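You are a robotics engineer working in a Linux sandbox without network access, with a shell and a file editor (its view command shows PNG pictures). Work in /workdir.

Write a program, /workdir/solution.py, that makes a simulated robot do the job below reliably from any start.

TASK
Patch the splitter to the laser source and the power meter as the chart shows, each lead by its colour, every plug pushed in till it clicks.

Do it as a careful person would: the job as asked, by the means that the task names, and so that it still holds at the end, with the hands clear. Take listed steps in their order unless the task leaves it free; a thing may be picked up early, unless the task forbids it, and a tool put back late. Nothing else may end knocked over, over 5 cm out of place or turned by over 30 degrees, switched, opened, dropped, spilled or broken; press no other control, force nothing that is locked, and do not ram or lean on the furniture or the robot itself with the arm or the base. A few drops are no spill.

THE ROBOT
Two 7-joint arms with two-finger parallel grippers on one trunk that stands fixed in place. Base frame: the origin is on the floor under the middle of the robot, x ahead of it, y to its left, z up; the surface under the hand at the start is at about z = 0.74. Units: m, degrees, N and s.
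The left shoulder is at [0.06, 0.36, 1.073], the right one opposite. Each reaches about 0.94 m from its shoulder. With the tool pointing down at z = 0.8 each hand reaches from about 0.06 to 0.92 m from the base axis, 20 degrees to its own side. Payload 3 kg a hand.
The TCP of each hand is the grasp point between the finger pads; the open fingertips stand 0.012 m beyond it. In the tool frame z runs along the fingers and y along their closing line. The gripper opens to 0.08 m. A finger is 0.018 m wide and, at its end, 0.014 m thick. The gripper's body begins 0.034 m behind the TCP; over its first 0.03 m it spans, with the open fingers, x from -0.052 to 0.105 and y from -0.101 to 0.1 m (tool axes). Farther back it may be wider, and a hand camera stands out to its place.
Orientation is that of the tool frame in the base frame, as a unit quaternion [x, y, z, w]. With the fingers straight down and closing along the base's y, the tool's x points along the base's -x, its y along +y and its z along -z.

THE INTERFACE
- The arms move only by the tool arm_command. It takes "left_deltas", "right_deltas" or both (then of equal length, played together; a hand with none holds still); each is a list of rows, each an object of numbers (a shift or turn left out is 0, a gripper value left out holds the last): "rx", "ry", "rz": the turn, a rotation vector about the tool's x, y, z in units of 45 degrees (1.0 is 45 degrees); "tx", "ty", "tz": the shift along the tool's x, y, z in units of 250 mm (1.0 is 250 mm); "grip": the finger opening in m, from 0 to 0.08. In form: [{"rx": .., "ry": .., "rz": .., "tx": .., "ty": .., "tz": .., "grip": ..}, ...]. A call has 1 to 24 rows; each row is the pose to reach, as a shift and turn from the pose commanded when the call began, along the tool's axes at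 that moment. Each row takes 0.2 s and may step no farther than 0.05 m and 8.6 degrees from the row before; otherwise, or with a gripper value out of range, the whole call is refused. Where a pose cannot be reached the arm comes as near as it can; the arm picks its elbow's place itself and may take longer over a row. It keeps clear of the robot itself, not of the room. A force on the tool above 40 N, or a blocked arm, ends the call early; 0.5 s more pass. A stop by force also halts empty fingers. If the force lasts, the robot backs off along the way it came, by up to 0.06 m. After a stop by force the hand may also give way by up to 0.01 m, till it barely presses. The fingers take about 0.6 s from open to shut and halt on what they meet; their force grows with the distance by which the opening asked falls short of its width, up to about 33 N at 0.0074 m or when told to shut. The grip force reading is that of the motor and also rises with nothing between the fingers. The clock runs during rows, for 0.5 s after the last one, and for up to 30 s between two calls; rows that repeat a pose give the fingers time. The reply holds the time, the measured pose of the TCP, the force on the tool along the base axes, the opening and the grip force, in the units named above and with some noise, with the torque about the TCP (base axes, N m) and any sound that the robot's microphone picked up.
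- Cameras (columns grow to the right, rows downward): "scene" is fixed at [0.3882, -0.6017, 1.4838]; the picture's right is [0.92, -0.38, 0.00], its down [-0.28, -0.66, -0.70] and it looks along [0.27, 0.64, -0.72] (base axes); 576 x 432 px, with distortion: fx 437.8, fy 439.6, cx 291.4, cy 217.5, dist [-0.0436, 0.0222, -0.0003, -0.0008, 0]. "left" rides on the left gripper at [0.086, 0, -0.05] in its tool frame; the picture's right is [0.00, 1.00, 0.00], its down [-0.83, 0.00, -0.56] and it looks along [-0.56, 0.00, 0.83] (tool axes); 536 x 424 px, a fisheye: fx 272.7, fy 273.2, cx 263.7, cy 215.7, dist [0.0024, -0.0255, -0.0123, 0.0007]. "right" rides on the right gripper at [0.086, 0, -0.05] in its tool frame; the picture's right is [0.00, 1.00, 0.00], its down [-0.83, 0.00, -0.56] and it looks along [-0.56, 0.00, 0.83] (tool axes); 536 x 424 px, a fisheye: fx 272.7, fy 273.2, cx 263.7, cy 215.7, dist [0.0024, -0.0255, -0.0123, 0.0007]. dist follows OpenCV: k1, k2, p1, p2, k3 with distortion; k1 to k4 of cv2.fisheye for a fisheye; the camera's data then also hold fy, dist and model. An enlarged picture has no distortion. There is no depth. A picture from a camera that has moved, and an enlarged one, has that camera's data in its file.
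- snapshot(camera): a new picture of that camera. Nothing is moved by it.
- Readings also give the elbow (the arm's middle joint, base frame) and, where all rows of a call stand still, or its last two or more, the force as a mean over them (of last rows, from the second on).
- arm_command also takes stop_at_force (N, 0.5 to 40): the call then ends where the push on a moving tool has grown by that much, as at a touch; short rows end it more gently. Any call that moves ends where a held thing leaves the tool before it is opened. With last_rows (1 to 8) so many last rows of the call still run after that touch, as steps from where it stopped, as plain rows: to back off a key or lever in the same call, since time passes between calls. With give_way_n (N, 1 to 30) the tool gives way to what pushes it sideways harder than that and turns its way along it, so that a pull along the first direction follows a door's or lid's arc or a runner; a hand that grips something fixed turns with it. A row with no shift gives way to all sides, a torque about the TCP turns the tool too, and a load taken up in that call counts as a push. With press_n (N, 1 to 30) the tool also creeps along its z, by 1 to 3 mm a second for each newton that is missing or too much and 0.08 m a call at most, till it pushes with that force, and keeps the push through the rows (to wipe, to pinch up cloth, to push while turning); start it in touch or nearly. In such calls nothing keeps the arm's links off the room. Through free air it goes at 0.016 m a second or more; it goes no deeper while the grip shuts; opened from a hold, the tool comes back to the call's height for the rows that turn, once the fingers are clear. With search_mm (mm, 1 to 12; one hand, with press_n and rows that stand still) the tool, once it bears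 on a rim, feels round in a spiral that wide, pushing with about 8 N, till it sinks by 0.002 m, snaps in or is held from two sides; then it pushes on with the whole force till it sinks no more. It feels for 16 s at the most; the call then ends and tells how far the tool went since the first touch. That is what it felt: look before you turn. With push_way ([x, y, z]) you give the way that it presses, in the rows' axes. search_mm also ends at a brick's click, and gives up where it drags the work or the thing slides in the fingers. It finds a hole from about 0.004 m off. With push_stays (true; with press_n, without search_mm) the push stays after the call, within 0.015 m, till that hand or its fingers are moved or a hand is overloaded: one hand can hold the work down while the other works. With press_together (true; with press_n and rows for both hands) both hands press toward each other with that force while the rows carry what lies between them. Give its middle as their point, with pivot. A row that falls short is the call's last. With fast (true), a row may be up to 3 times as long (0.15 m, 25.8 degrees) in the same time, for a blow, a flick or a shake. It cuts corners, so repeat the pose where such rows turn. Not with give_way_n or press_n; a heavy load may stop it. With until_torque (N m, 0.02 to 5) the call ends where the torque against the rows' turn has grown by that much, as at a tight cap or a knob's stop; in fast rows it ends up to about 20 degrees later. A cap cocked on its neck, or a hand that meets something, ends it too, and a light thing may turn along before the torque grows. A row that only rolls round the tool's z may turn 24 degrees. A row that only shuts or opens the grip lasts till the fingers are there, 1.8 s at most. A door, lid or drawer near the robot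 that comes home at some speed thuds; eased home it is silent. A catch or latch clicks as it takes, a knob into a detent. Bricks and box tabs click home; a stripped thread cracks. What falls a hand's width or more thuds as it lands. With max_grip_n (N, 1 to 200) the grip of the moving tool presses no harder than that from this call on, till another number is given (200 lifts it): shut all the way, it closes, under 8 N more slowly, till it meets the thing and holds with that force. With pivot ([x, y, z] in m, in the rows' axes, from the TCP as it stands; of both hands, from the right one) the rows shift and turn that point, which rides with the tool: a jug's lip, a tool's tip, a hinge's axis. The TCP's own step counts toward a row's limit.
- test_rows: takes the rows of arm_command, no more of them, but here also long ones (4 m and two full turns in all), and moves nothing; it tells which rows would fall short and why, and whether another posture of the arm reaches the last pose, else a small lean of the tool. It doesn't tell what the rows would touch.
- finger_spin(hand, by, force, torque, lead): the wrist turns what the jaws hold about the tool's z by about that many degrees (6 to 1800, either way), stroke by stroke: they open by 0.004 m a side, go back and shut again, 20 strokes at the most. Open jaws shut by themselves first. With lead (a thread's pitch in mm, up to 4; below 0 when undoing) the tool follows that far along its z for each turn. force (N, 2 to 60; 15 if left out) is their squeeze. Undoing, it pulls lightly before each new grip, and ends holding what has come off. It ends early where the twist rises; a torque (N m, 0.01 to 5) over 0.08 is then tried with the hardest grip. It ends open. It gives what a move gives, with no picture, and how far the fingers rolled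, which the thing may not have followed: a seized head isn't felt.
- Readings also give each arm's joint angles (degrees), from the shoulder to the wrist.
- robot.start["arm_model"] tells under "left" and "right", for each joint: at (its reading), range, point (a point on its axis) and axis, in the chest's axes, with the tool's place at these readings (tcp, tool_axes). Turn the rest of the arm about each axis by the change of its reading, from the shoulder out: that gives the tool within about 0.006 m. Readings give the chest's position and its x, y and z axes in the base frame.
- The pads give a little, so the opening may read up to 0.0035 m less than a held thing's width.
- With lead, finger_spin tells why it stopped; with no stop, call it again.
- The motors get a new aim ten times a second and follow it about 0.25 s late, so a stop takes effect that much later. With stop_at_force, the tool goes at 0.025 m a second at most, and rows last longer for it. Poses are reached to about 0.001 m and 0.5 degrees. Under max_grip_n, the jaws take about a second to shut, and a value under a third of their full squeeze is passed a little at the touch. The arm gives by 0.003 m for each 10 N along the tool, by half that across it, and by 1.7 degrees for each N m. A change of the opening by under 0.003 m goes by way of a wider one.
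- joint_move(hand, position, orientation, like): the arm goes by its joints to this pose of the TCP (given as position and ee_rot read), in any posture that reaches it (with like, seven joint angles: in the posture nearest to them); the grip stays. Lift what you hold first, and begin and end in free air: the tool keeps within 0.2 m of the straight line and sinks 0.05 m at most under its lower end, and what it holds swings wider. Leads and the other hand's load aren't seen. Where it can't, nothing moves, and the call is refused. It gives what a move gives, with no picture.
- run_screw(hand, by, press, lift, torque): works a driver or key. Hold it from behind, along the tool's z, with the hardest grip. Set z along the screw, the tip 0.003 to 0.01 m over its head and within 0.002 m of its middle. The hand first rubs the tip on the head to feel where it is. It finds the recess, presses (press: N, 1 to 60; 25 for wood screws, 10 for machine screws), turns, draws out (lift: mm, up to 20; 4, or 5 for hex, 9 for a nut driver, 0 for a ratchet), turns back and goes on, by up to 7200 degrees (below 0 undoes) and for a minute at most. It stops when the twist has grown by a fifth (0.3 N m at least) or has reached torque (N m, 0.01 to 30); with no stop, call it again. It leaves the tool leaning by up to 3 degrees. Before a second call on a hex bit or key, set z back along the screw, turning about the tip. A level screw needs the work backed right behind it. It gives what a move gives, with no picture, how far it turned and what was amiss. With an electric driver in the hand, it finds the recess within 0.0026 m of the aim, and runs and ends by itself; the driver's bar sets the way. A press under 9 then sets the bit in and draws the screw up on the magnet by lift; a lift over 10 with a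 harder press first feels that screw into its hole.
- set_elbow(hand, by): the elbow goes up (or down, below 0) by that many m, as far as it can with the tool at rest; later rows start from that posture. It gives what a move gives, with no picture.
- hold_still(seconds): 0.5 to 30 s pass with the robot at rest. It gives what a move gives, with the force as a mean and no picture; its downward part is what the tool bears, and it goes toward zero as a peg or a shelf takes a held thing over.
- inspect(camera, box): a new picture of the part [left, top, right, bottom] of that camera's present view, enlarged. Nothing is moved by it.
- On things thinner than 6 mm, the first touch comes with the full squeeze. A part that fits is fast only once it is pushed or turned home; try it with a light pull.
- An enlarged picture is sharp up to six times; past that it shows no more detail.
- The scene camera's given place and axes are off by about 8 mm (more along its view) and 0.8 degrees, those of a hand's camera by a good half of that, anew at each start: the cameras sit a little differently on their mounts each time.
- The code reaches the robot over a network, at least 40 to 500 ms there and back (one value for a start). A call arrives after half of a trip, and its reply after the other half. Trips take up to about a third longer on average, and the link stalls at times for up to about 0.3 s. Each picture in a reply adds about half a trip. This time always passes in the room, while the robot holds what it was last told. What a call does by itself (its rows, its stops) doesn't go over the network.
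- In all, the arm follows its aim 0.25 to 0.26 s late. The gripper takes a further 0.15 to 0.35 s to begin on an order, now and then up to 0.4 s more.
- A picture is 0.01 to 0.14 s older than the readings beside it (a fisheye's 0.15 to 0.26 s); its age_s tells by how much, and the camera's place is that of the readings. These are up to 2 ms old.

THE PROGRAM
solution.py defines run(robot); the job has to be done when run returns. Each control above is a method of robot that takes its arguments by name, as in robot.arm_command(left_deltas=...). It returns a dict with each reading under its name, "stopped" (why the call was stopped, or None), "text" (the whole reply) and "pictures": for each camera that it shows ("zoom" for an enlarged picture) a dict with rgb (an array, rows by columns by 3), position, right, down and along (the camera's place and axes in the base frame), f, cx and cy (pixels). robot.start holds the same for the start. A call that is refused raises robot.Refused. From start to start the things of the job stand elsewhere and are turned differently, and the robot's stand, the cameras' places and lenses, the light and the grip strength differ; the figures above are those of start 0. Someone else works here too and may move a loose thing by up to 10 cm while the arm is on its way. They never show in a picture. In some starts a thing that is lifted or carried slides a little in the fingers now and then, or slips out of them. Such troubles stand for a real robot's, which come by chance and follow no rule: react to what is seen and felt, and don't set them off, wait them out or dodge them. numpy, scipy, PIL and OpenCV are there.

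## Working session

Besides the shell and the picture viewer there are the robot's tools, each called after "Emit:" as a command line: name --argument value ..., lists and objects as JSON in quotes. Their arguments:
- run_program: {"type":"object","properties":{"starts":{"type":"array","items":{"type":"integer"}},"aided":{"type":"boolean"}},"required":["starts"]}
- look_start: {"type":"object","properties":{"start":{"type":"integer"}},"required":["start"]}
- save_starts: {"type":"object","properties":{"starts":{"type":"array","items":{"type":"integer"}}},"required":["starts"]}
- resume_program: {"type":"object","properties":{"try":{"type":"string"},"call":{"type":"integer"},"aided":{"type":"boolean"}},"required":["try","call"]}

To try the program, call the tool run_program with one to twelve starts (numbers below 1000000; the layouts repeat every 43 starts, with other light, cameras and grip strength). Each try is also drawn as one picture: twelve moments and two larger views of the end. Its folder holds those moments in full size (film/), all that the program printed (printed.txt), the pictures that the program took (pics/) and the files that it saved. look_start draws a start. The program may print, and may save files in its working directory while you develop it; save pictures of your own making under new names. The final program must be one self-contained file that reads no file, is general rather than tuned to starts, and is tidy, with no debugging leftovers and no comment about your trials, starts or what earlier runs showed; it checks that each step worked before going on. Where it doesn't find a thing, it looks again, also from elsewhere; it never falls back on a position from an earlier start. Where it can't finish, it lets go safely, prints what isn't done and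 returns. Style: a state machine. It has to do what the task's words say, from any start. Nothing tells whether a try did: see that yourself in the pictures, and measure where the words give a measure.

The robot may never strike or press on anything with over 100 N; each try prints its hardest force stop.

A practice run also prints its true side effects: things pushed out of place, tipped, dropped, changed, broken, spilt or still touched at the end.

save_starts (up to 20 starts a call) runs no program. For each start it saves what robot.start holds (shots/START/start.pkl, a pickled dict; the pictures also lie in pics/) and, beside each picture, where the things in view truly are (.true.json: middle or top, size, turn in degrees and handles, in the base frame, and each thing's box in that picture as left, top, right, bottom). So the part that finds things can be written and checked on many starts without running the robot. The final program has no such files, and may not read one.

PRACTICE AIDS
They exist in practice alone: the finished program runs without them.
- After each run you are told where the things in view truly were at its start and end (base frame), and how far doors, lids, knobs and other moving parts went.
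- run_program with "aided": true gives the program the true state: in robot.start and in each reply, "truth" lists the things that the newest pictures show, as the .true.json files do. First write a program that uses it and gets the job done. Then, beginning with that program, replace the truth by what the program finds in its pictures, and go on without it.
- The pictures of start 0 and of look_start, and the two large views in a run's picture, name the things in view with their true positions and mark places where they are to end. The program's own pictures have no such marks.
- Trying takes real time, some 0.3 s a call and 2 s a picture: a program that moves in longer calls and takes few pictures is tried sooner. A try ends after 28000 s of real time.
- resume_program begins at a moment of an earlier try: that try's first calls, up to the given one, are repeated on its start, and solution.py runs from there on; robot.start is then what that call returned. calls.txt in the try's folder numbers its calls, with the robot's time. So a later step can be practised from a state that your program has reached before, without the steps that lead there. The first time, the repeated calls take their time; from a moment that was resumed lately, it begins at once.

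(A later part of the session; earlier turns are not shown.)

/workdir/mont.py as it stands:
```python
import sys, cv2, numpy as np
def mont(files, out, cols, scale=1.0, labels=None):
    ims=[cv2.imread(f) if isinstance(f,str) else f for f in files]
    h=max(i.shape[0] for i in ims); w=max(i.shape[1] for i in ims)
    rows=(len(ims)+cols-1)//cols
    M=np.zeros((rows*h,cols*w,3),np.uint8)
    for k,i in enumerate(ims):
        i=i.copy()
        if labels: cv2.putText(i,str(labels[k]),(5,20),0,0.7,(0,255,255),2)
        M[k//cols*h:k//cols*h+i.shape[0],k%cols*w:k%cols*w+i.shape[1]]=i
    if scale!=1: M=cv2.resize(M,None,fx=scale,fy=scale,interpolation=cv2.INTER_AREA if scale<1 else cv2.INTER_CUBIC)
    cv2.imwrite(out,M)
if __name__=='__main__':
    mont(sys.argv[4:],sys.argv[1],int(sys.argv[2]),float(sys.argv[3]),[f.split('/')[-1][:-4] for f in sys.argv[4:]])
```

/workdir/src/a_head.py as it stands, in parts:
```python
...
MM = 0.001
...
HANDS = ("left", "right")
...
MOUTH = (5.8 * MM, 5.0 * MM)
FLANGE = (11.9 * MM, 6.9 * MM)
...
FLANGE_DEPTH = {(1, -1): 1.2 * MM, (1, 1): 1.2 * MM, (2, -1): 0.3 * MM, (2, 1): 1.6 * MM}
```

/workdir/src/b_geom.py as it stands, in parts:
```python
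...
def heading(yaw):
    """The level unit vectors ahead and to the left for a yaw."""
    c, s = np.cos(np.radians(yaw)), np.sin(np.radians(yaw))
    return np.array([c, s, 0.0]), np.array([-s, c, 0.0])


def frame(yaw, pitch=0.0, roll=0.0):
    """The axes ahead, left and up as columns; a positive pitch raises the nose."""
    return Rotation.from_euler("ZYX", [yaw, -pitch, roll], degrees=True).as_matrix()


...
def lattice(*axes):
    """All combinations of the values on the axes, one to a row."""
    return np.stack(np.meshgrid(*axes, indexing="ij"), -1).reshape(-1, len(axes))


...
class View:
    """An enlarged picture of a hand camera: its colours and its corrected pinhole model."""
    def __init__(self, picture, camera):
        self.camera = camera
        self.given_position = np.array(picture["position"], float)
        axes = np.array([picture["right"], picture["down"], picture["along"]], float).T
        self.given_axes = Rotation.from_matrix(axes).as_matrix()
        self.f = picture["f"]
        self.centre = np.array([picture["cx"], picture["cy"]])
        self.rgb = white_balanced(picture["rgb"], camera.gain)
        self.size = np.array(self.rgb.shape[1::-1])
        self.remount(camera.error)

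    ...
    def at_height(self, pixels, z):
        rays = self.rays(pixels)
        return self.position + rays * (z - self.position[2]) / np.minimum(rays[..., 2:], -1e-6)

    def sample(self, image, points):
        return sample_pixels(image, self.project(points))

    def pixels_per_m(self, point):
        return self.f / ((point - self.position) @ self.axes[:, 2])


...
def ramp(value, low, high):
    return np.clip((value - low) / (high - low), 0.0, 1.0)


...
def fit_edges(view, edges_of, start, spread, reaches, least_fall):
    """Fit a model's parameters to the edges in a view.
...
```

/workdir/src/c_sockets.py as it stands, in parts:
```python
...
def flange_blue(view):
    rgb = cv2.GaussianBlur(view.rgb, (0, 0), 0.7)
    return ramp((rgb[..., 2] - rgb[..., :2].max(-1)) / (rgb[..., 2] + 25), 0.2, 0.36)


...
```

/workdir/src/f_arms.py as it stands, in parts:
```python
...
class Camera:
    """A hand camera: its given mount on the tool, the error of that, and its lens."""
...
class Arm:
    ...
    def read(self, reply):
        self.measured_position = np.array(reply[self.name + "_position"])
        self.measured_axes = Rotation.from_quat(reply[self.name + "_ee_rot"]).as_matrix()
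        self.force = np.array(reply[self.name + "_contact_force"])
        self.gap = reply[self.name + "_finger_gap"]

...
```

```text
         ~~~~^^^^
  File "solution.py", line 488, in run
    tg={'left':(boxes['splitter'].socket('IN')+boxes['splitter'].socket('1'))/2,'right':boxes['meter'].middle}
                ~~~~~~~~~~~~~~~~~~~~~~~~^^^^^^
  File "solution.py", line 274, in socket
    return self.middle + heading(self.yaw)[1] * self.offsets[label]
           ~~~~~~~~~~~~^~~~~~~~~~~~~~~~~~~~~~~~~~~~~~~~~~~~~~~~~~~~
TypeError: unsupported operand type(s) for +: 'NoneType' and 'float'

real 5 cpu 0 calls 3

start 21: the program ran to its end; ended at 3 s after 3 calls; force stops 0; side effects: none; picture: runs/009_start21/film.png
truly, at the start (base frame, m): yellow test lead middle [0.584, 0.193, 0.742]; yellow plug middle [0.694, 0.26, 0.744], turned -71.0 degrees; yellow plug middle [0.712, 0.207, 0.744], turned -71.0 degrees; blue test lead middle [0.542, -0.225, 0.742]; blue plug middle [0.633, -0.123, 0.744], turned -53.0 degrees; blue plug middle [0.669, -0.196, 0.744], turned -66.0 degrees; orange test lead middle [0.588, 0.018, 0.742]; orange plug middle [0.702, 0.08, 0.744], turned -74.0 degrees; orange plug middle [0.717, 0.026, 0.744], turned -74.0 degrees; green test lead middle [0.626, -0.445, 0.742]; green plug middle [0.75, -0.407, 0.744], turned -85.0 degrees; green plug middle [0.754, -0.462, 0.744], turned -85.0 degrees; red test lead middle [0.59, -0.127, 0.742]; red plug middle [0.71, -0.077, 0.744], turned -79.0 degrees; red plug middle [0.719, -0.134, 0.744], turned -76.0 degrees; power meter middle [0.839, -0.269, 0.792], turned -91.0 degrees
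truly, at the end (base frame, m): yellow test lead middle [0.584, 0.193, 0.742]; yellow plug middle [0.694, 0.26, 0.744], turned -71.0 degrees; yellow plug middle [0.712, 0.207, 0.744], turned -71.0 degrees; blue test lead middle [0.542, -0.225, 0.742]; blue plug middle [0.633, -0.123, 0.744], turned -53.0 degrees; blue plug middle [0.669, -0.196, 0.744], turned -66.0 degrees; orange test lead middle [0.588, 0.018, 0.742]; orange plug middle [0.702, 0.08, 0.744], turned -74.0 degrees; orange plug middle [0.717, 0.026, 0.744], turned -74.0 degrees; green test lead middle [0.626, -0.445, 0.742]; green plug middle [0.75, -0.407, 0.744], turned -85.0 degrees; green plug middle [0.754, -0.462, 0.744], turned -85.0 degrees; red test lead middle [0.59, -0.127, 0.742]; red plug middle [0.71, -0.077, 0.744], turned -79.0 degrees; red plug middle [0.719, -0.134, 0.744], turned -76.0 degrees; power meter middle [0.839, -0.269, 0.792], turned -91.0 degrees
left 0 source False None 0.0
left 0 splitter False None 0.0
left 0 meter False None 0.0
right 0 source False None 0.0
right 0 splitter False None 0.0
right 0 meter False None 0.0
Traceback (most recent call last):
  File "solution.py", line 522, in run
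    try: _run(_L)
         ~~~~^^^^
  File "solution.py", line 488, in run
    tg={'left':(boxes['splitter'].socket('IN')+boxes['splitter'].socket('1'))/2,'right':boxes['meter'].middle}
                ~~~~~~~~~~~~~~~~~~~~~~~~^^^^^^
  File "solution.py", line 274, in socket
    return self.middle + heading(self.yaw)[1] * self.offsets[label]
           ~~~~~~~~~~~~^~~~~~~~~~~~~~~~~~~~~~~~~~~~~~~~~~~~~~~~~~~~
TypeError: unsupported operand type(s) for +: 'NoneType' and 'float'
Traceback (most recent call last):
  File "solution.py", line 522, in run
    try: _run(_L)
         ~~~~^^^^
  File "solution.py", line 488, in run
    tg={'left':(boxes['splitter'].socket('IN')+boxes['splitter'].socket('1'))/2,'right':boxes['meter'].middle}
                ~~~~~~~~~~~~~~~~~~~~~~~~^^^^^^
  File "solution.py", line 274, in socket
    return self.middle + heading(self.yaw)[1] * self.offsets[label]
           ~~~~~~~~~~~~^~~~~~~~~~~~~~~~~~~~~~~~~~~~~~~~~~~~~~~~~~~~
TypeError: unsupported operand type(s) for +: 'NoneType' and 'float'

real 5 cpu 0 calls 3

start 26: the program ran to its end; ended at 3 s after 3 calls; force stops 0; side effects: none; picture: runs/009_start26/film.png
truly, at the start (base frame, m): yellow test lead middle [0.562, 0.344, 0.742]; yellow plug middle [0.688, 0.315, 0.744], turned -116.0 degrees; yellow plug middle [0.664, 0.264, 0.744], turned -116.0 degrees; blue test lead middle [0.616, -0.236, 0.744]; blue plug middle [0.741, -0.197, 0.744], turned -84.0 degrees; blue plug middle [0.746, -0.252, 0.744], turned -84.0 degrees; orange test lead middle [0.591, 0.058, 0.743]; orange plug middle [0.683, 0.148, 0.744], turned -57.0 degrees; orange plug middle [0.714, 0.1, 0.744], turned -55.0 degrees; green test lead middle [0.515, -0.259, 0.742]; green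 plug middle [0.641, -0.286, 0.744], turned -115.0 degrees; green plug middle [0.618, -0.337, 0.744], turned -115.0 degrees; red test lead middle [0.591, -0.062, 0.742]; red plug middle [0.686, 0.02, 0.744], turned -67.0 degrees; red plug middle [0.718, -0.029, 0.744], turned -64.0 degrees; power meter middle [0.862, -0.22, 0.792], turned -90.0 degrees
truly, at the end (base frame, m): yellow test lead middle [0.562, 0.344, 0.742]; yellow plug middle [0.688, 0.315, 0.744], turned -116.0 degrees; yellow plug middle [0.664, 0.264, 0.744], turned -116.0 degrees; blue test lead middle [0.616, -0.236, 0.744]; blue plug middle [0.741, -0.197, 0.744], turned -84.0 degrees; blue plug middle [0.746, -0.252, 0.744], turned -84.0 degrees; orange test lead middle [0.591, 0.058, 0.743]; orange plug middle [0.683, 0.148, 0.744], turned -57.0 degrees; orange plug middle [0.714, 0.1, 0.744], turned -55.0 degrees; green test lead middle [0.515, -0.259, 0.742]; green plug middle [0.641, -0.286, 0.744], turned -115.0 degrees; green plug middle [0.618, -0.337, 0.744], turned -115.0 degrees; red test lead middle [0.591, -0.062, 0.742]; red plug middle [0.686, 0.02, 0.744], turned -67.0 degrees; red plug middle [0.718, -0.029, 0.744], turned -64.0 degrees; power meter middle [0.862, -0.22, 0.792], turned -90.0 degrees
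left 0 source False None 0.0
left 0 splitter False None 0.0
left 0 meter False None 0.0
right 1 source False None 0.0
right 1 splitter False None 0.0
right 1 meter False None 0.0
Traceback (most recent call last):
  File "solution.py", line 522, in run
    try: _run(_L)
         ~~~~^^^^
  File "solution.py", line 488, in run
    tg={'left':(boxes['splitter'].socket('IN')+boxes['splitter'].socket('1'))/2,'right':boxes['meter'].middle}
                ~~~~~~~~~~~~~~~~~~~~~~~~^^^^^^
  File "solution.py", line 274, in socket
    return self.middle + heading(self.yaw)[1] * self.offsets[label]
           ~~~~~~~~~~~~^~~~~~~~~~~~~~~~~~~~~~~~~~~~~~~~~~~~~~~~~~~~
TypeError: unsupported operand type(s) for +: 'NoneType' and 'float'
Traceback (most recent call last):
  File "solution.py", line 522, in run
    try: _run(_L)
         ~~~~^^^^
  File "solution.py", line 488, in run
    tg={'left':(boxes['splitter'].socket('IN')+boxes['splitter'].socket('1'))/2,'right':boxes['meter'].middle}
                ~~~~~~~~~~~~~~~~~~~~~~~~^^^^^^
  File "solution.py", line 274, in socket
    return self.middle + heading(self.yaw)[1] * self.offsets[label]
           ~~~~~~~~~~~~^~~~~~~~~~~~~~~~~~~~~~~~~~~~~~~~~~~~~~~~~~~~
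TypeError: unsupported operand type(s) for +: 'NoneType' and 'float'

real 5 cpu 0 calls 3

start 29: the program ran to its end; ended at 2 s after 3 calls; force stops 0; side effects: none; picture: runs/009_start29/film.png
truly, at the start (base frame, m): yellow test lead middle [0.521, 0.185, 0.742]; yellow plug middle [0.637, 0.241, 0.744], turned -77.0 degrees; yellow plug middle [0.65, 0.187, 0.744], turned -77.0 degrees; blue test lead middle [0.592, -0.161, 0.742]; blue plug middle [0.718, -0.172, 0.744], turned -105.0 degrees; blue plug middle [0.707, -0.223, 0.744], turned -107.0 degrees; orange test lead middle [0.596, -0.044, 0.742]; orange plug middle [0.685, 0.049, 0.744], turned -56.0 degrees; orange plug middle [0.717, 0.003, 0.744], turned -56.0 degrees; green test lead middle [0.502, -0.273, 0.742]; green plug middle [0.618, -0.329, 0.744], turned -128.0 degrees; green plug middle [0.583, -0.373, 0.744], turned -128.0 degrees; red test lead middle [0.568, -0.083, 0.744]; red plug middle [0.718, -0.069, 0.744], turned -85.0 degrees; red plug middle [0.627, -0.029, 0.745], turned -37.0 degrees; laser source middle [0.843, 0.205, 0.792], turned -88.0 degrees
truly, at the end (base frame, m): yellow test lead middle [0.521, 0.185, 0.742]; yellow plug middle [0.637, 0.241, 0.744], turned -77.0 degrees; yellow plug middle [0.65, 0.187, 0.744], turned -77.0 degrees; blue test lead middle [0.592, -0.161, 0.742]; blue plug middle [0.718, -0.172, 0.744], turned -105.0 degrees; blue plug middle [0.707, -0.223, 0.744], turned -107.0 degrees; orange test lead middle [0.596, -0.044, 0.742]; orange plug middle [0.685, 0.049, 0.744], turned -56.0 degrees; orange plug middle [0.717, 0.003, 0.744], turned -56.0 degrees; green test lead middle [0.502, -0.273, 0.742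]; green plug middle [0.618, -0.329, 0.744], turned -128.0 degrees; green plug middle [0.583, -0.373, 0.744], turned -128.0 degrees; red test lead middle [0.568, -0.083, 0.744]; red plug middle [0.718, -0.069, 0.744], turned -85.0 degrees; red plug middle [0.627, -0.029, 0.745], turned -37.0 degrees; laser source middle [0.843, 0.205, 0.792], turned -88.0 degrees
left 1 source True [771.2 203.1 788.9] 2.9
left 1 splitter False None 0.0
left 1 meter False None 0.0
right 0 source None [771.2 203.1 788.9] 2.9
right 0 splitter False None 0.0
right 0 meter False None 0.0
Traceback (most recent call last):
  File "solution.py", line 522, in run
    try: _run(_L)
         ~~~~^^^^
  File "solution.py", line 488, in run
    tg={'left':(boxes['splitter'].socket('IN')+boxes['splitter'].socket('1'))/2,'right':boxes['meter'].middle}
                ~~~~~~~~~~~~~~~~~~~~~~~~^^^^^^
  File "solution.py", line 274, in socket
    return self.middle + heading(self.yaw)[1] * self.offsets[label]
           ~~~~~~~~~~~~^~~~~~~~~~~~~~~~~~~~~~~~~~~~~~~~~~~~~~~~~~~~
TypeError: unsupported operand type(s) for +: 'NoneType' and 'float'
Traceback (most recent call last):
  File "solution.py", line 522, in run
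    try: _run(_L)
         ~~~~^^^^
  File "solution.py", line 488, in run
    tg={'left':(boxes['splitter'].socket('IN')+boxes['splitter'].socket('1'))/2,'right':boxes['meter'].middle}
                ~~~~~~~~~~~~~~~~~~~~~~~~^^^^^^
  File "solution.py", line 274, in socket
    return self.middle + heading(self.yaw)[1] * self.offsets[label]
           ~~~~~~~~~~~~^~~~~~~~~~~~~~~~~~~~~~~~~~~~~~~~~~~~~~~~~~~~
TypeError: unsupported operand type(s) for +: 'NoneType' and 'float'

real 5 cpu 0 calls 3

start 37: the program ran to its end; ended at 2 s after 3 calls; force stops 0; side effects: none; picture: runs/009_start37/film.png
truly, at the start (base frame, m): yellow test lead middle [0.571, 0.348, 0.742]; yellow plug middle [0.7, 0.349, 0.744], turned -102.0 degrees; yellow plug middle [0.688, 0.295, 0.744], turned -102.0 degrees; blue test lead middle [0.477, -0.162, 0.742]; blue plug middle [0.621, -0.104, 0.744], turned -78.0 degrees; blue plug middle [0.583, -0.235, 0.744], turned -104.0 degrees; orange test lead middle [0.611, 0.009, 0.743]; orange plug middle [0.704, 0.099, 0.744], turned -59.0 degrees; orange plug middle [0.733, 0.051, 0.744], turned -59.0 degrees; green test lead middle [0.544, -0.291, 0.742]; green plug middle [0.677, -0.315, 0.744], turned -105.0 degrees; green plug middle [0.647, -0.357, 0.744], turned -111.0 degrees; red test lead middle [0.581, -0.107, 0.742]; red plug middle [0.702, -0.06, 0.744], turned -81.0 degrees; red plug middle [0.709, -0.115, 0.744], turned -82.0 degrees; laser source middle [0.862, 0.26, 0.792], turned -90.0 degrees
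truly, at the end (base frame, m): yellow test lead middle [0.571, 0.348, 0.742]; yellow plug middle [0.7, 0.349, 0.744], turned -102.0 degrees; yellow plug middle [0.688, 0.295, 0.744], turned -102.0 degrees; blue test lead middle [0.477, -0.162, 0.742]; blue plug middle [0.621, -0.104, 0.744], turned -78.0 degrees; blue plug middle [0.583, -0.235, 0.744], turned -104.0 degrees; orange test lead middle [0.611, 0.009, 0.743]; orange plug middle [0.704, 0.099, 0.744], turned -59.0 degrees; orange plug middle [0.733, 0.051, 0.744], turned -59.0 degrees; green test lead middle [0.544, -0.291, 0.742]; green plug middle [0.677, -0.315, 0.744], turned -105.0 degrees; green plug middle [0.647, -0.357, 0.744], turned -111.0 degrees; red test lead middle [0.581, -0.107, 0.742]; red plug middle [0.702, -0.06, 0.744], turned -81.0 degrees; red plug middle [0.709, -0.115, 0.744], turned -82.0 degrees; power meter middle [0.857, -0.224, 0.792], turned -89.0 degrees
left 0 source False None 0.0
left 0 splitter False None 0.0
left 0 meter False None 0.0
right 0 source False None 0.0
right 0 splitter False None 0.0
right 0 meter False None 0.0
Traceback (most recent call last):
  File "solution.py", line 522, in run
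    try: _run(_L)
         ~~~~^^^^
  File "solution.py", line 488, in run
    tg={'left':(boxes['splitter'].socket('IN')+boxes['splitter'].socket('1'))/2,'right':boxes['meter'].middle}
                ~~~~~~~~~~~~~~~~~~~~~~~~^^^^^^
  File "solution.py", line 274, in socket
    return self.middle + heading(self.yaw)[1] * self.offsets[label]
           ~~~~~~~~~~~~^~~~~~~~~~~~~~~~~~~~~~~~~~~~~~~~~~~~~~~~~~~~
TypeError: unsupported operand type(s) for +: 'NoneType' and 'float'
Traceback (most recent call last):
  File "solution.py", line 522, in run
    try: _run(_L)
         ~~~~^^^^
  File "solution.py", line 488, in run
    tg={'left':(boxes['splitter'].socket('IN')+boxes['splitter'].socket('1'))/2,'right':boxes['meter'].middle}
                ~~~~~~~~~~~~~~~~~~~~~~~~^^^^^^
  File "solution.py", line 274, in socket
    return self.middle + heading(self.yaw)[1] * self.offsets[label]
           ~~~~~~~~~~~~^~~~~~~~~~~~~~~~~~~~~~~~~~~~~~~~~~~~~~~~~~~~
TypeError: unsupported operand type(s) for +: 'NoneType' and 'float'

real 5 cpu 0 calls 3

start 39: the program ran to its end; ended at 3 s after 3 calls; force stops 0; side effects: none; picture: runs/009_start39/film.png
truly, at the start (base frame, m): yellow test lead middle [0.593, 0.315, 0.742]; yellow plug middle [0.717, 0.28, 0.744], turned -118.0 degrees; yellow plug middle [0.69, 0.231, 0.744], turned -118.0 degrees; blue test lead middle [0.543, -0.22, 0.742]; blue plug middle [0.669, -0.189, 0.744], turned -89.0 degrees; blue plug middle [0.67, -0.245, 0.744], turned -89.0 degrees; orange test lead middle [0.541, 0.069, 0.742]; orange plug middle [0.666, 0.1, 0.744], turned -88.0 degrees; orange plug middle [0.667, 0.044, 0.744], turned -88.0 degrees; green test lead middle [0.715, -0.492, 0.742]; green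 plug middle [0.807, -0.401, 0.744], turned -58.0 degrees; green plug middle [0.837, -0.449, 0.744], turned -58.0 degrees; red test lead middle [0.6, -0.026, 0.742]; red plug middle [0.727, -0.052, 0.744], turned -114.0 degrees; red plug middle [0.704, -0.103, 0.744], turned -114.0 degrees; power meter middle [0.838, -0.251, 0.792], turned -91.0 degrees
truly, at the end (base frame, m): yellow test lead middle [0.593, 0.315, 0.742]; yellow plug middle [0.717, 0.28, 0.744], turned -118.0 degrees; yellow plug middle [0.69, 0.231, 0.744], turned -118.0 degrees; blue test lead middle [0.543, -0.22, 0.742]; blue plug middle [0.669, -0.189, 0.744], turned -89.0 degrees; blue plug middle [0.67, -0.245, 0.744], turned -89.0 degrees; orange test lead middle [0.541, 0.069, 0.742]; orange plug middle [0.666, 0.1, 0.744], turned -88.0 degrees; orange plug middle [0.667, 0.044, 0.744], turned -88.0 degrees; green test lead middle [0.715, -0.492, 0.742]; green plug middle [0.807, -0.401, 0.744], turned -58.0 degrees; green plug middle [0.837, -0.449, 0.744], turned -58.0 degrees; red test lead middle [0.6, -0.026, 0.742]; red plug middle [0.727, -0.052, 0.744], turned -114.0 degrees; red plug middle [0.704, -0.103, 0.744], turned -114.0 degrees; power meter middle [0.838, -0.251, 0.792], turned -91.0 degrees
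left 0 source False None 0.0
left 0 splitter False None 0.0
left 0 meter False None 0.0
right 0 source False None 0.0
right 0 splitter False None 0.0
right 0 meter False None 0.0
Traceback (most recent call last):
  File "solution.py", line 522, in run
    try: _run(_L)
         ~~~~^^^^
  File "solution.py", line 488, in run
    tg={'left':(boxes['splitter'].socket('IN')+boxes['splitter'].socket('1'))/2,'right':boxes['meter'].middle}
                ~~~~~~~~~~~~~~~~~~~~~~~~^^^^^^
  File "solution.py", line 274, in socket
    return self.middle + heading(self.yaw)[1] * self.offsets[label]
           ~~~~~~~~~~~~^~~~~~~~~~~~~~~~~~~~~~~~~~~~~~~~~~~~~~~~~~~~
TypeError: unsupported operand type(s) for +: 'NoneType' and 'float'
Traceback (most recent call last):
  File "solution.py", line 522, in run
    try: _run(_L)
         ~~~~^^^^
  File "solution.py", line 488, in run
    tg={'left':(boxes['splitter'].socket('IN')+boxes['splitter'].socket('1'))/2,'right':boxes['meter'].middle}
                ~~~~~~~~~~~~~~~~~~~~~~~~^^^^^^
  File "solution.py", line 274, in socket
    return self.middle + heading(self.yaw)[1] * self.offsets[label]
           ~~~~~~~~~~~~^~~~~~~~~~~~~~~~~~~~~~~~~~~~~~~~~~~~~~~~~~~~
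TypeError: unsupported operand type(s) for +: 'NoneType' and 'float'

real 4 cpu 0 calls 3
```

```bash
cd /workdir; cat > off.py <<'E'
import glob, pickle, time, types, sys
for _f in sorted(glob.glob('/workdir/src/*.py')): exec(compile(open(_f).read(),_f,'exec'))
from mont import mont
np.set_printoptions(suppress=True,linewidth=200)
def load(run):
    L,N=pickle.load(open(f'/workdir/runs/{run}/log.pkl','rb'))
    return L,N
def pic(p):
    q=dict(p); q['rgb']=cv2.imdecode(np.frombuffer(p['rgb'],np.uint8),1); return q
def cams(L): return {h:Camera(pic(L[0][2]['pictures'][h])) for h in HANDS}
def views(L,C=None):
    C=C or cams(L); out=[]
    for i,(n,k,r) in enumerate(L):
        if n=='inspect':
            v=View(pic(r['pictures']['zoom']),C[k['camera']]); v.hand=k['camera']; v.call=i; v.truth=r.get('truth'); out.append(v)
    return out
def bgr(v): return np.clip(v.rgb if hasattr(v,'rgb') else v,0,255).astype(np.uint8)[...,::-1].copy()
E
python3 - <<'E'
from off import *
ims=[]
for s in (1,4,26):
    L,_=load(f'009_start{s}'); V=views(L)
    for v in V:
        ims.append(bgr(v)[120:400]); print(v.f,v.camera.gain)
    ims.append(bgr(np.dstack([flange_blue(v)*255]*3))[120:400])
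mont(ims,'tmp/a.png',3)
E
```

```text
389.2 [0.9987335  0.99411595 1.0072738 ]
390.8 [1.0174147  0.98998886 0.992943  ]
389.4 [1.0594974 0.9934664 0.9524631]
393.5 [1.0740604 0.9941841 0.9405371]
389.2 [1.0670745  0.99451494 0.94547665]
389.5 [1.0175202 1.0001533 0.9826403]
```

View /workdir/tmp/a.png

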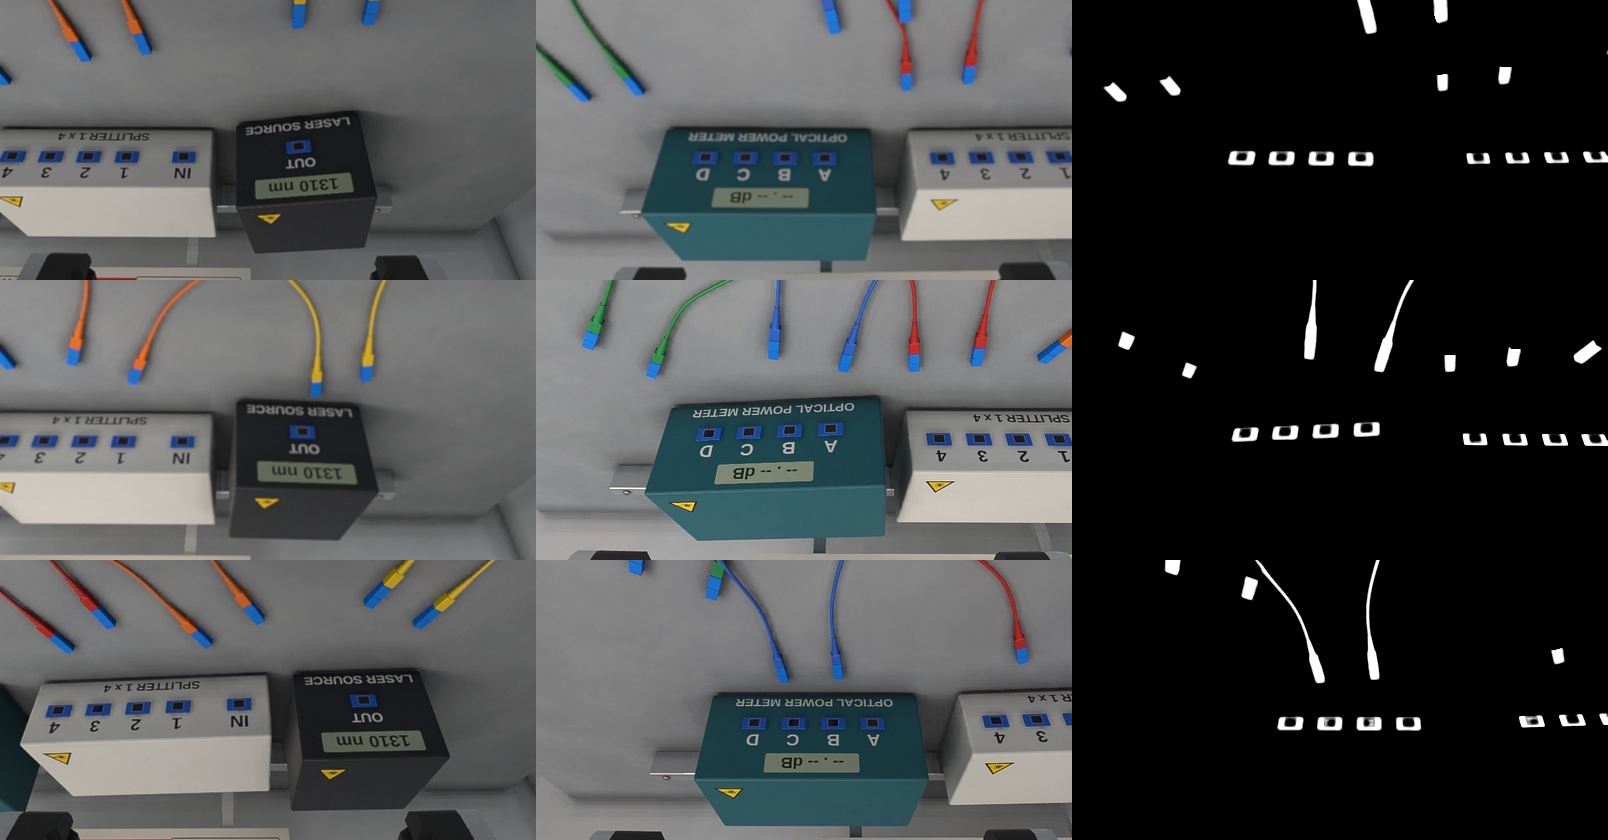

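```bash
cd /workdir; cat > src/c_sockets.py <<'E'


# --------------------------------------------------------------------------- sockets and boxes

@dataclass
class Socket:
    """An empty socket as seen in one view; its yaw is known only after a fit."""
    centre: np.ndarray
    face: str
    yaw: float = None


def blueness(rgb):
    """0 for grey, teal and the warm colours, 1 for the blue of flanges and plugs."""
    rgb = cv2.GaussianBlur(rgb, (0, 0), 0.7)
    return ramp((rgb[..., 2] - rgb[..., :2].max(-1)) / (rgb[..., 2] + 25), 0.12, 0.42)


def face_colour(view, centre):
    """Name the colour of the front round a socket; the flange tells how bright the light is."""
    face, flange = (
        np.median(view.sample(view.rgb, centre + MM * spots), axis=0)
        for spots in (lattice([1.5], [-19, -17, 17, 19], [-3, 0, 3]), lattice([0], [-9, 9], [-2, 0, 2])))
    if face[1] - face[0] > 0.3 * face[1] + 3:
        return "teal"
    return "white" if face.mean() > 0.5 * flange[2] else "black"


def find_sockets(view, z):
    """The empty sockets at the height z: two blue wings round a mouth, and no blue about them."""
    stride = int(np.clip(view.f / 400, 1, 4))
    columns, rows = (np.arange(0, size, stride) for size in view.size)
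    points = view.at_height(lattice(rows, columns)[:, ::-1], z).reshape(len(rows), -1, 3)
    near = np.linalg.norm(points - view.position, axis=-1) < 0.7

    def blue_at(left, up):
        return view.sample(view.blue, points + np.array([0, left, up]) * MM)

    wings = [(blue_at(y, -2.5) + blue_at(y, 2.5)) / 2 for y in (-8.8, 8.8)]
    mouth = (blue_at(-2.5, 0) + blue_at(2.5, 0)) / 2
    about = np.mean([blue_at(*spot) for spot in ((-17, 0), (17, 0), (-9, 13), (9, 13),
                                                 (-9, -13), (9, -13))], axis=0)
    score = (np.minimum(*wings) - 0.6 * mouth - 1.5 * about) * near
    count, labels = cv2.connectedComponents((score > 0.25).astype(np.uint8))
    sockets = []
    for label in range(1, count):
        weights = score[labels == label] - 0.25
        if weights.max() > 0.12:
            centre = np.average(points[labels == label], axis=0, weights=weights)
            sockets.append(Socket(centre, face_colour(view, centre)))
    return sockets


def socket_outline(size, inside):
    """Points, tangents and blue-to-plain normals along the mouth's or the flange's edges."""
    points, tangents, outwards = [], [], []
    for across, way in itertools.product((1, 2), (-1, 1)):
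        tangent, outward = np.eye(3)[3 - across], np.eye(3)[across] * way
        middle = outward * size[across - 1]
        middle[0] = 0.0 if inside else FLANGE_DEPTH[across, way]
        for share in np.linspace(-0.75, 0.75, 12):
            points.append(middle + tangent * share * size[2 - across])
            tangents.append(tangent)
            outwards.append(-outward if inside else outward)
    return np.array(points), np.array(tangents), np.array(outwards)


def fit_socket(view, socket, yaw, height_spread=0.3 * MM):
    """Refine a socket on the edges of its mouth and flange in a close view; None if they aren't there."""
    image = view.rgb[..., 2] - view.rgb[..., 1]
    outlines = (socket_outline(MOUTH, True), socket_outline(FLANGE, False))

    def edges_of(values):
        axes = frame(values[3]).T
        return [(image, values[:3] + p @ axes, t @ axes, o @ axes) for p, t, o in outlines]

    scale = view.pixels_per_m(socket.centre) * MM
    spread = np.array([20 * MM, 20 * MM, height_spread, 10.0])
    reaches = (max(3, 2.5 * scale), max(2, scale), 2)
    values, shares = fit_edges(view, edges_of, [*socket.centre, yaw], spread, reaches, 4)
    if shares[0] < 0.6 or shares[1] < 0.5:
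        return None
    return Socket(values[:3], socket.face, values[3])


@dataclass
class Box:
    """An instrument: its front's colour, its size, and its sockets' places left of the middle."""
    name: str
    face: str
    width: float
    height: float
    offsets: dict
    depth: float = 0.13
    middle: np.ndarray = None
    yaw: float = 0.0

    def socket(self, label):
        return self.middle + heading(self.yaw)[1] * self.offsets[label]

    def front(self, margin):
        """The corners of the strip that holds the sockets."""
        offsets = self.offsets.values()
        strip = lattice([0], [min(offsets) - margin, max(offsets) + margin], [-0.02, 0.02])
        return self.middle + strip @ frame(self.yaw).T

    def likeness(self, view, middle, yaw):
        """The share of the row of flanges seen at this pose, less any seen beyond its ends."""
        offsets = np.array(list(self.offsets.values()))
        ends = np.array([offsets.min() - 0.04, offsets.max() + 0.04])
        row, beyond = (
            view.sample(view.blue, middle + lattice([0], (at[:, None] + [-9 * MM, 9 * MM]).ravel(),
                                                    [2 * MM]) @ frame(yaw).T)
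            for at in (offsets, ends))
        return (np.minimum(row, 0.7).sum() - np.minimum(beyond, 0.7).sum()) / 0.7 / len(row)

    def locate(self, view, sockets):
        """Set the pose from the empty sockets in a view of the whole front; tell if it worked."""
        trials = []
        for socket, offset in itertools.product(sockets, self.offsets.values()):
            for yaw in np.arange(-30, 31, 1.5) if socket.face == self.face else ():
                middle = socket.centre - heading(yaw)[1] * offset
                trials.append((self.likeness(view, middle, yaw), middle, yaw))
        best = max((trial[0] for trial in trials), default=0.0)
        if best < max(0.7, 1 - 0.85 / len(self.offsets)):
            return False
        middle = next(trial[1] for trial in trials if trial[0] == best)
        good = [t for t in trials if t[0] > best - 0.03 and np.linalg.norm(t[1] - middle) < 0.02]
        self.middle = np.mean([trial[1] for trial in good], axis=0)
        if len(self.offsets) > 1:
            self.yaw = np.mean([trial[2] for trial in good])
        self.adjust(self.match(sockets, 15 * MM))
        return True

    def match(self, sockets, tolerance):
        """The sockets that lie where this box has one, by label."""
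        pairs = {}
        for label in self.offsets:
            own = [(np.linalg.norm(s.centre - self.socket(label)), s) for s in sockets if s.face == self.face]
            distance, socket = min(own, key=lambda pair: pair[0], default=(np.inf, None))
            if distance < tolerance:
                pairs[label] = socket
        return pairs

    def measure(self, view, z, tolerance, height_spread=0.3 * MM):
        """Fit the empty sockets that a close view shows about where they are expected."""
        pairs = self.match(find_sockets(view, z), tolerance)
        fits = {label: fit_socket(view, s, self.yaw, height_spread) for label, s in pairs.items()}
        return {label: socket for label, socket in fits.items() if socket}

    def adjust(self, pairs):
        """Refine the pose on sockets of known label."""
        if not pairs:
            return
        offsets = np.array([self.offsets[label] for label in pairs])
        centres = np.array([socket.centre for socket in pairs.values()])
        if len(pairs) > 1:
            left = (offsets - offsets.mean()) @ centres
            self.yaw = np.degrees(np.arctan2(-left[0], left[1]))
        elif next(iter(pairs.values())).yaw is not None:
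            self.yaw = next(iter(pairs.values())).yaw
        self.middle = centres.mean(0) - heading(self.yaw)[1] * offsets.mean()


def make_boxes():
    return {
        "source": Box("source", "black", 0.13, 0.104, {"OUT": 0.0}),
        "splitter": Box("splitter", "white", 0.24, 0.079,
                        {"IN": 0.09, "1": 0.03, "2": -0.01, "3": -0.05, "4": -0.09}),
        "meter": Box("meter", "teal", 0.22, 0.104, {"A": 0.06, "B": 0.02, "C": -0.02, "D": -0.06}),
    }
E
sed -i 's/^        self.size = np.array(self.rgb.shape\[1::-1\])/        self.blue = blueness(self.rgb)\n&/' src/b_geom.py
python3 - <<'E'
from off import *
for s in (1,3,4,5,8,10,15,21,26,29,37,39):
    L,_=load(f'009_start{s}'); V=views(L); out=f'{s} '; t=time.time()
    for v in V:
        S=find_sockets(v,0.783); out+=''.join(x.face[0] for x in S)+' '
        for b in make_boxes().values():
            if b.locate(v,S): out+=f'{b.name[:2]}({b.middle[0]*1000:.0f},{b.middle[1]*1000:.0f},{b.yaw:.1f}) '
        out+='| '
    print(out,round(time.time()-t,2))
E
```

```text
1 bwbwbwbww so(777,202,0.0) sp(795,1,-0.6) | wwwtbtbtbtwbbb so(794,-74,0.0) me(796,-274,-0.7) |  0.64
3 wbwbwbwb so(752,-56,0.0) sp(751,11,1.5) | wwbwbtbtbtbt so(766,-59,0.0) me(771,-265,-2.3) |  0.55
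4 bwwwwbbb so(783,207,0.0) sp(801,-5,-0.3) | tbtbbttwbwwbwb so(783,-269,0.0) me(783,-269,4.6) |  0.58
5 wbwbwbw so(764,-35,0.0) | wbwbwbttbtbtb so(769,-77,0.0) me(788,-264,0.9) |  0.54
8 wwwbwbwbb so(774,66,0.0) sp(774,96,3.1) | tbtbtbtwb so(766,-158,0.0) me(767,-158,-3.7) |  0.51
10 bwwwbwbb so(778,206,0.0) sp(793,-7,0.7) | tbtbtbtwbwbwbw so(774,-207,0.0) me(768,-245,-10.0) |  0.54
15 bwbww so(792,144,0.0) | tbtwtbtbwbwbwb so(784,-278,0.0) sp(786,-51,0.1) me(784,-317,0.5) |  0.56
21 bwbwbwbww so(776,202,0.0) sp(787,0,-0.4) | tbtbtbtwbwbwb so(800,-66,0.0) me(777,-263,-0.8) |  0.6
26 bwbwbwwbw so(766,263,0.0) sp(778,54,3.7) | wwwbtbtbttbb so(794,22,0.0) me(804,-225,0.2) |  0.58
29 bwbwbwwwb so(780,205,0.0) sp(797,-2,-1.0) | tbtbtbtwwwwbbb so(807,-77,0.0) me(796,-264,-0.8) |  0.57
37 wwbwbwbwb so(810,262,0.0) sp(814,38,0.9) | tbtbttbwbwb so(791,-29,0.0) me(790,-227,2.1) |  0.57
39 bwbwbwwb so(768,201,0.0) sp(783,-9,0.2) | tbtbtbtwbwbwbw so(800,-78,0.0) me(775,-253,-1.7) |  0.57
```

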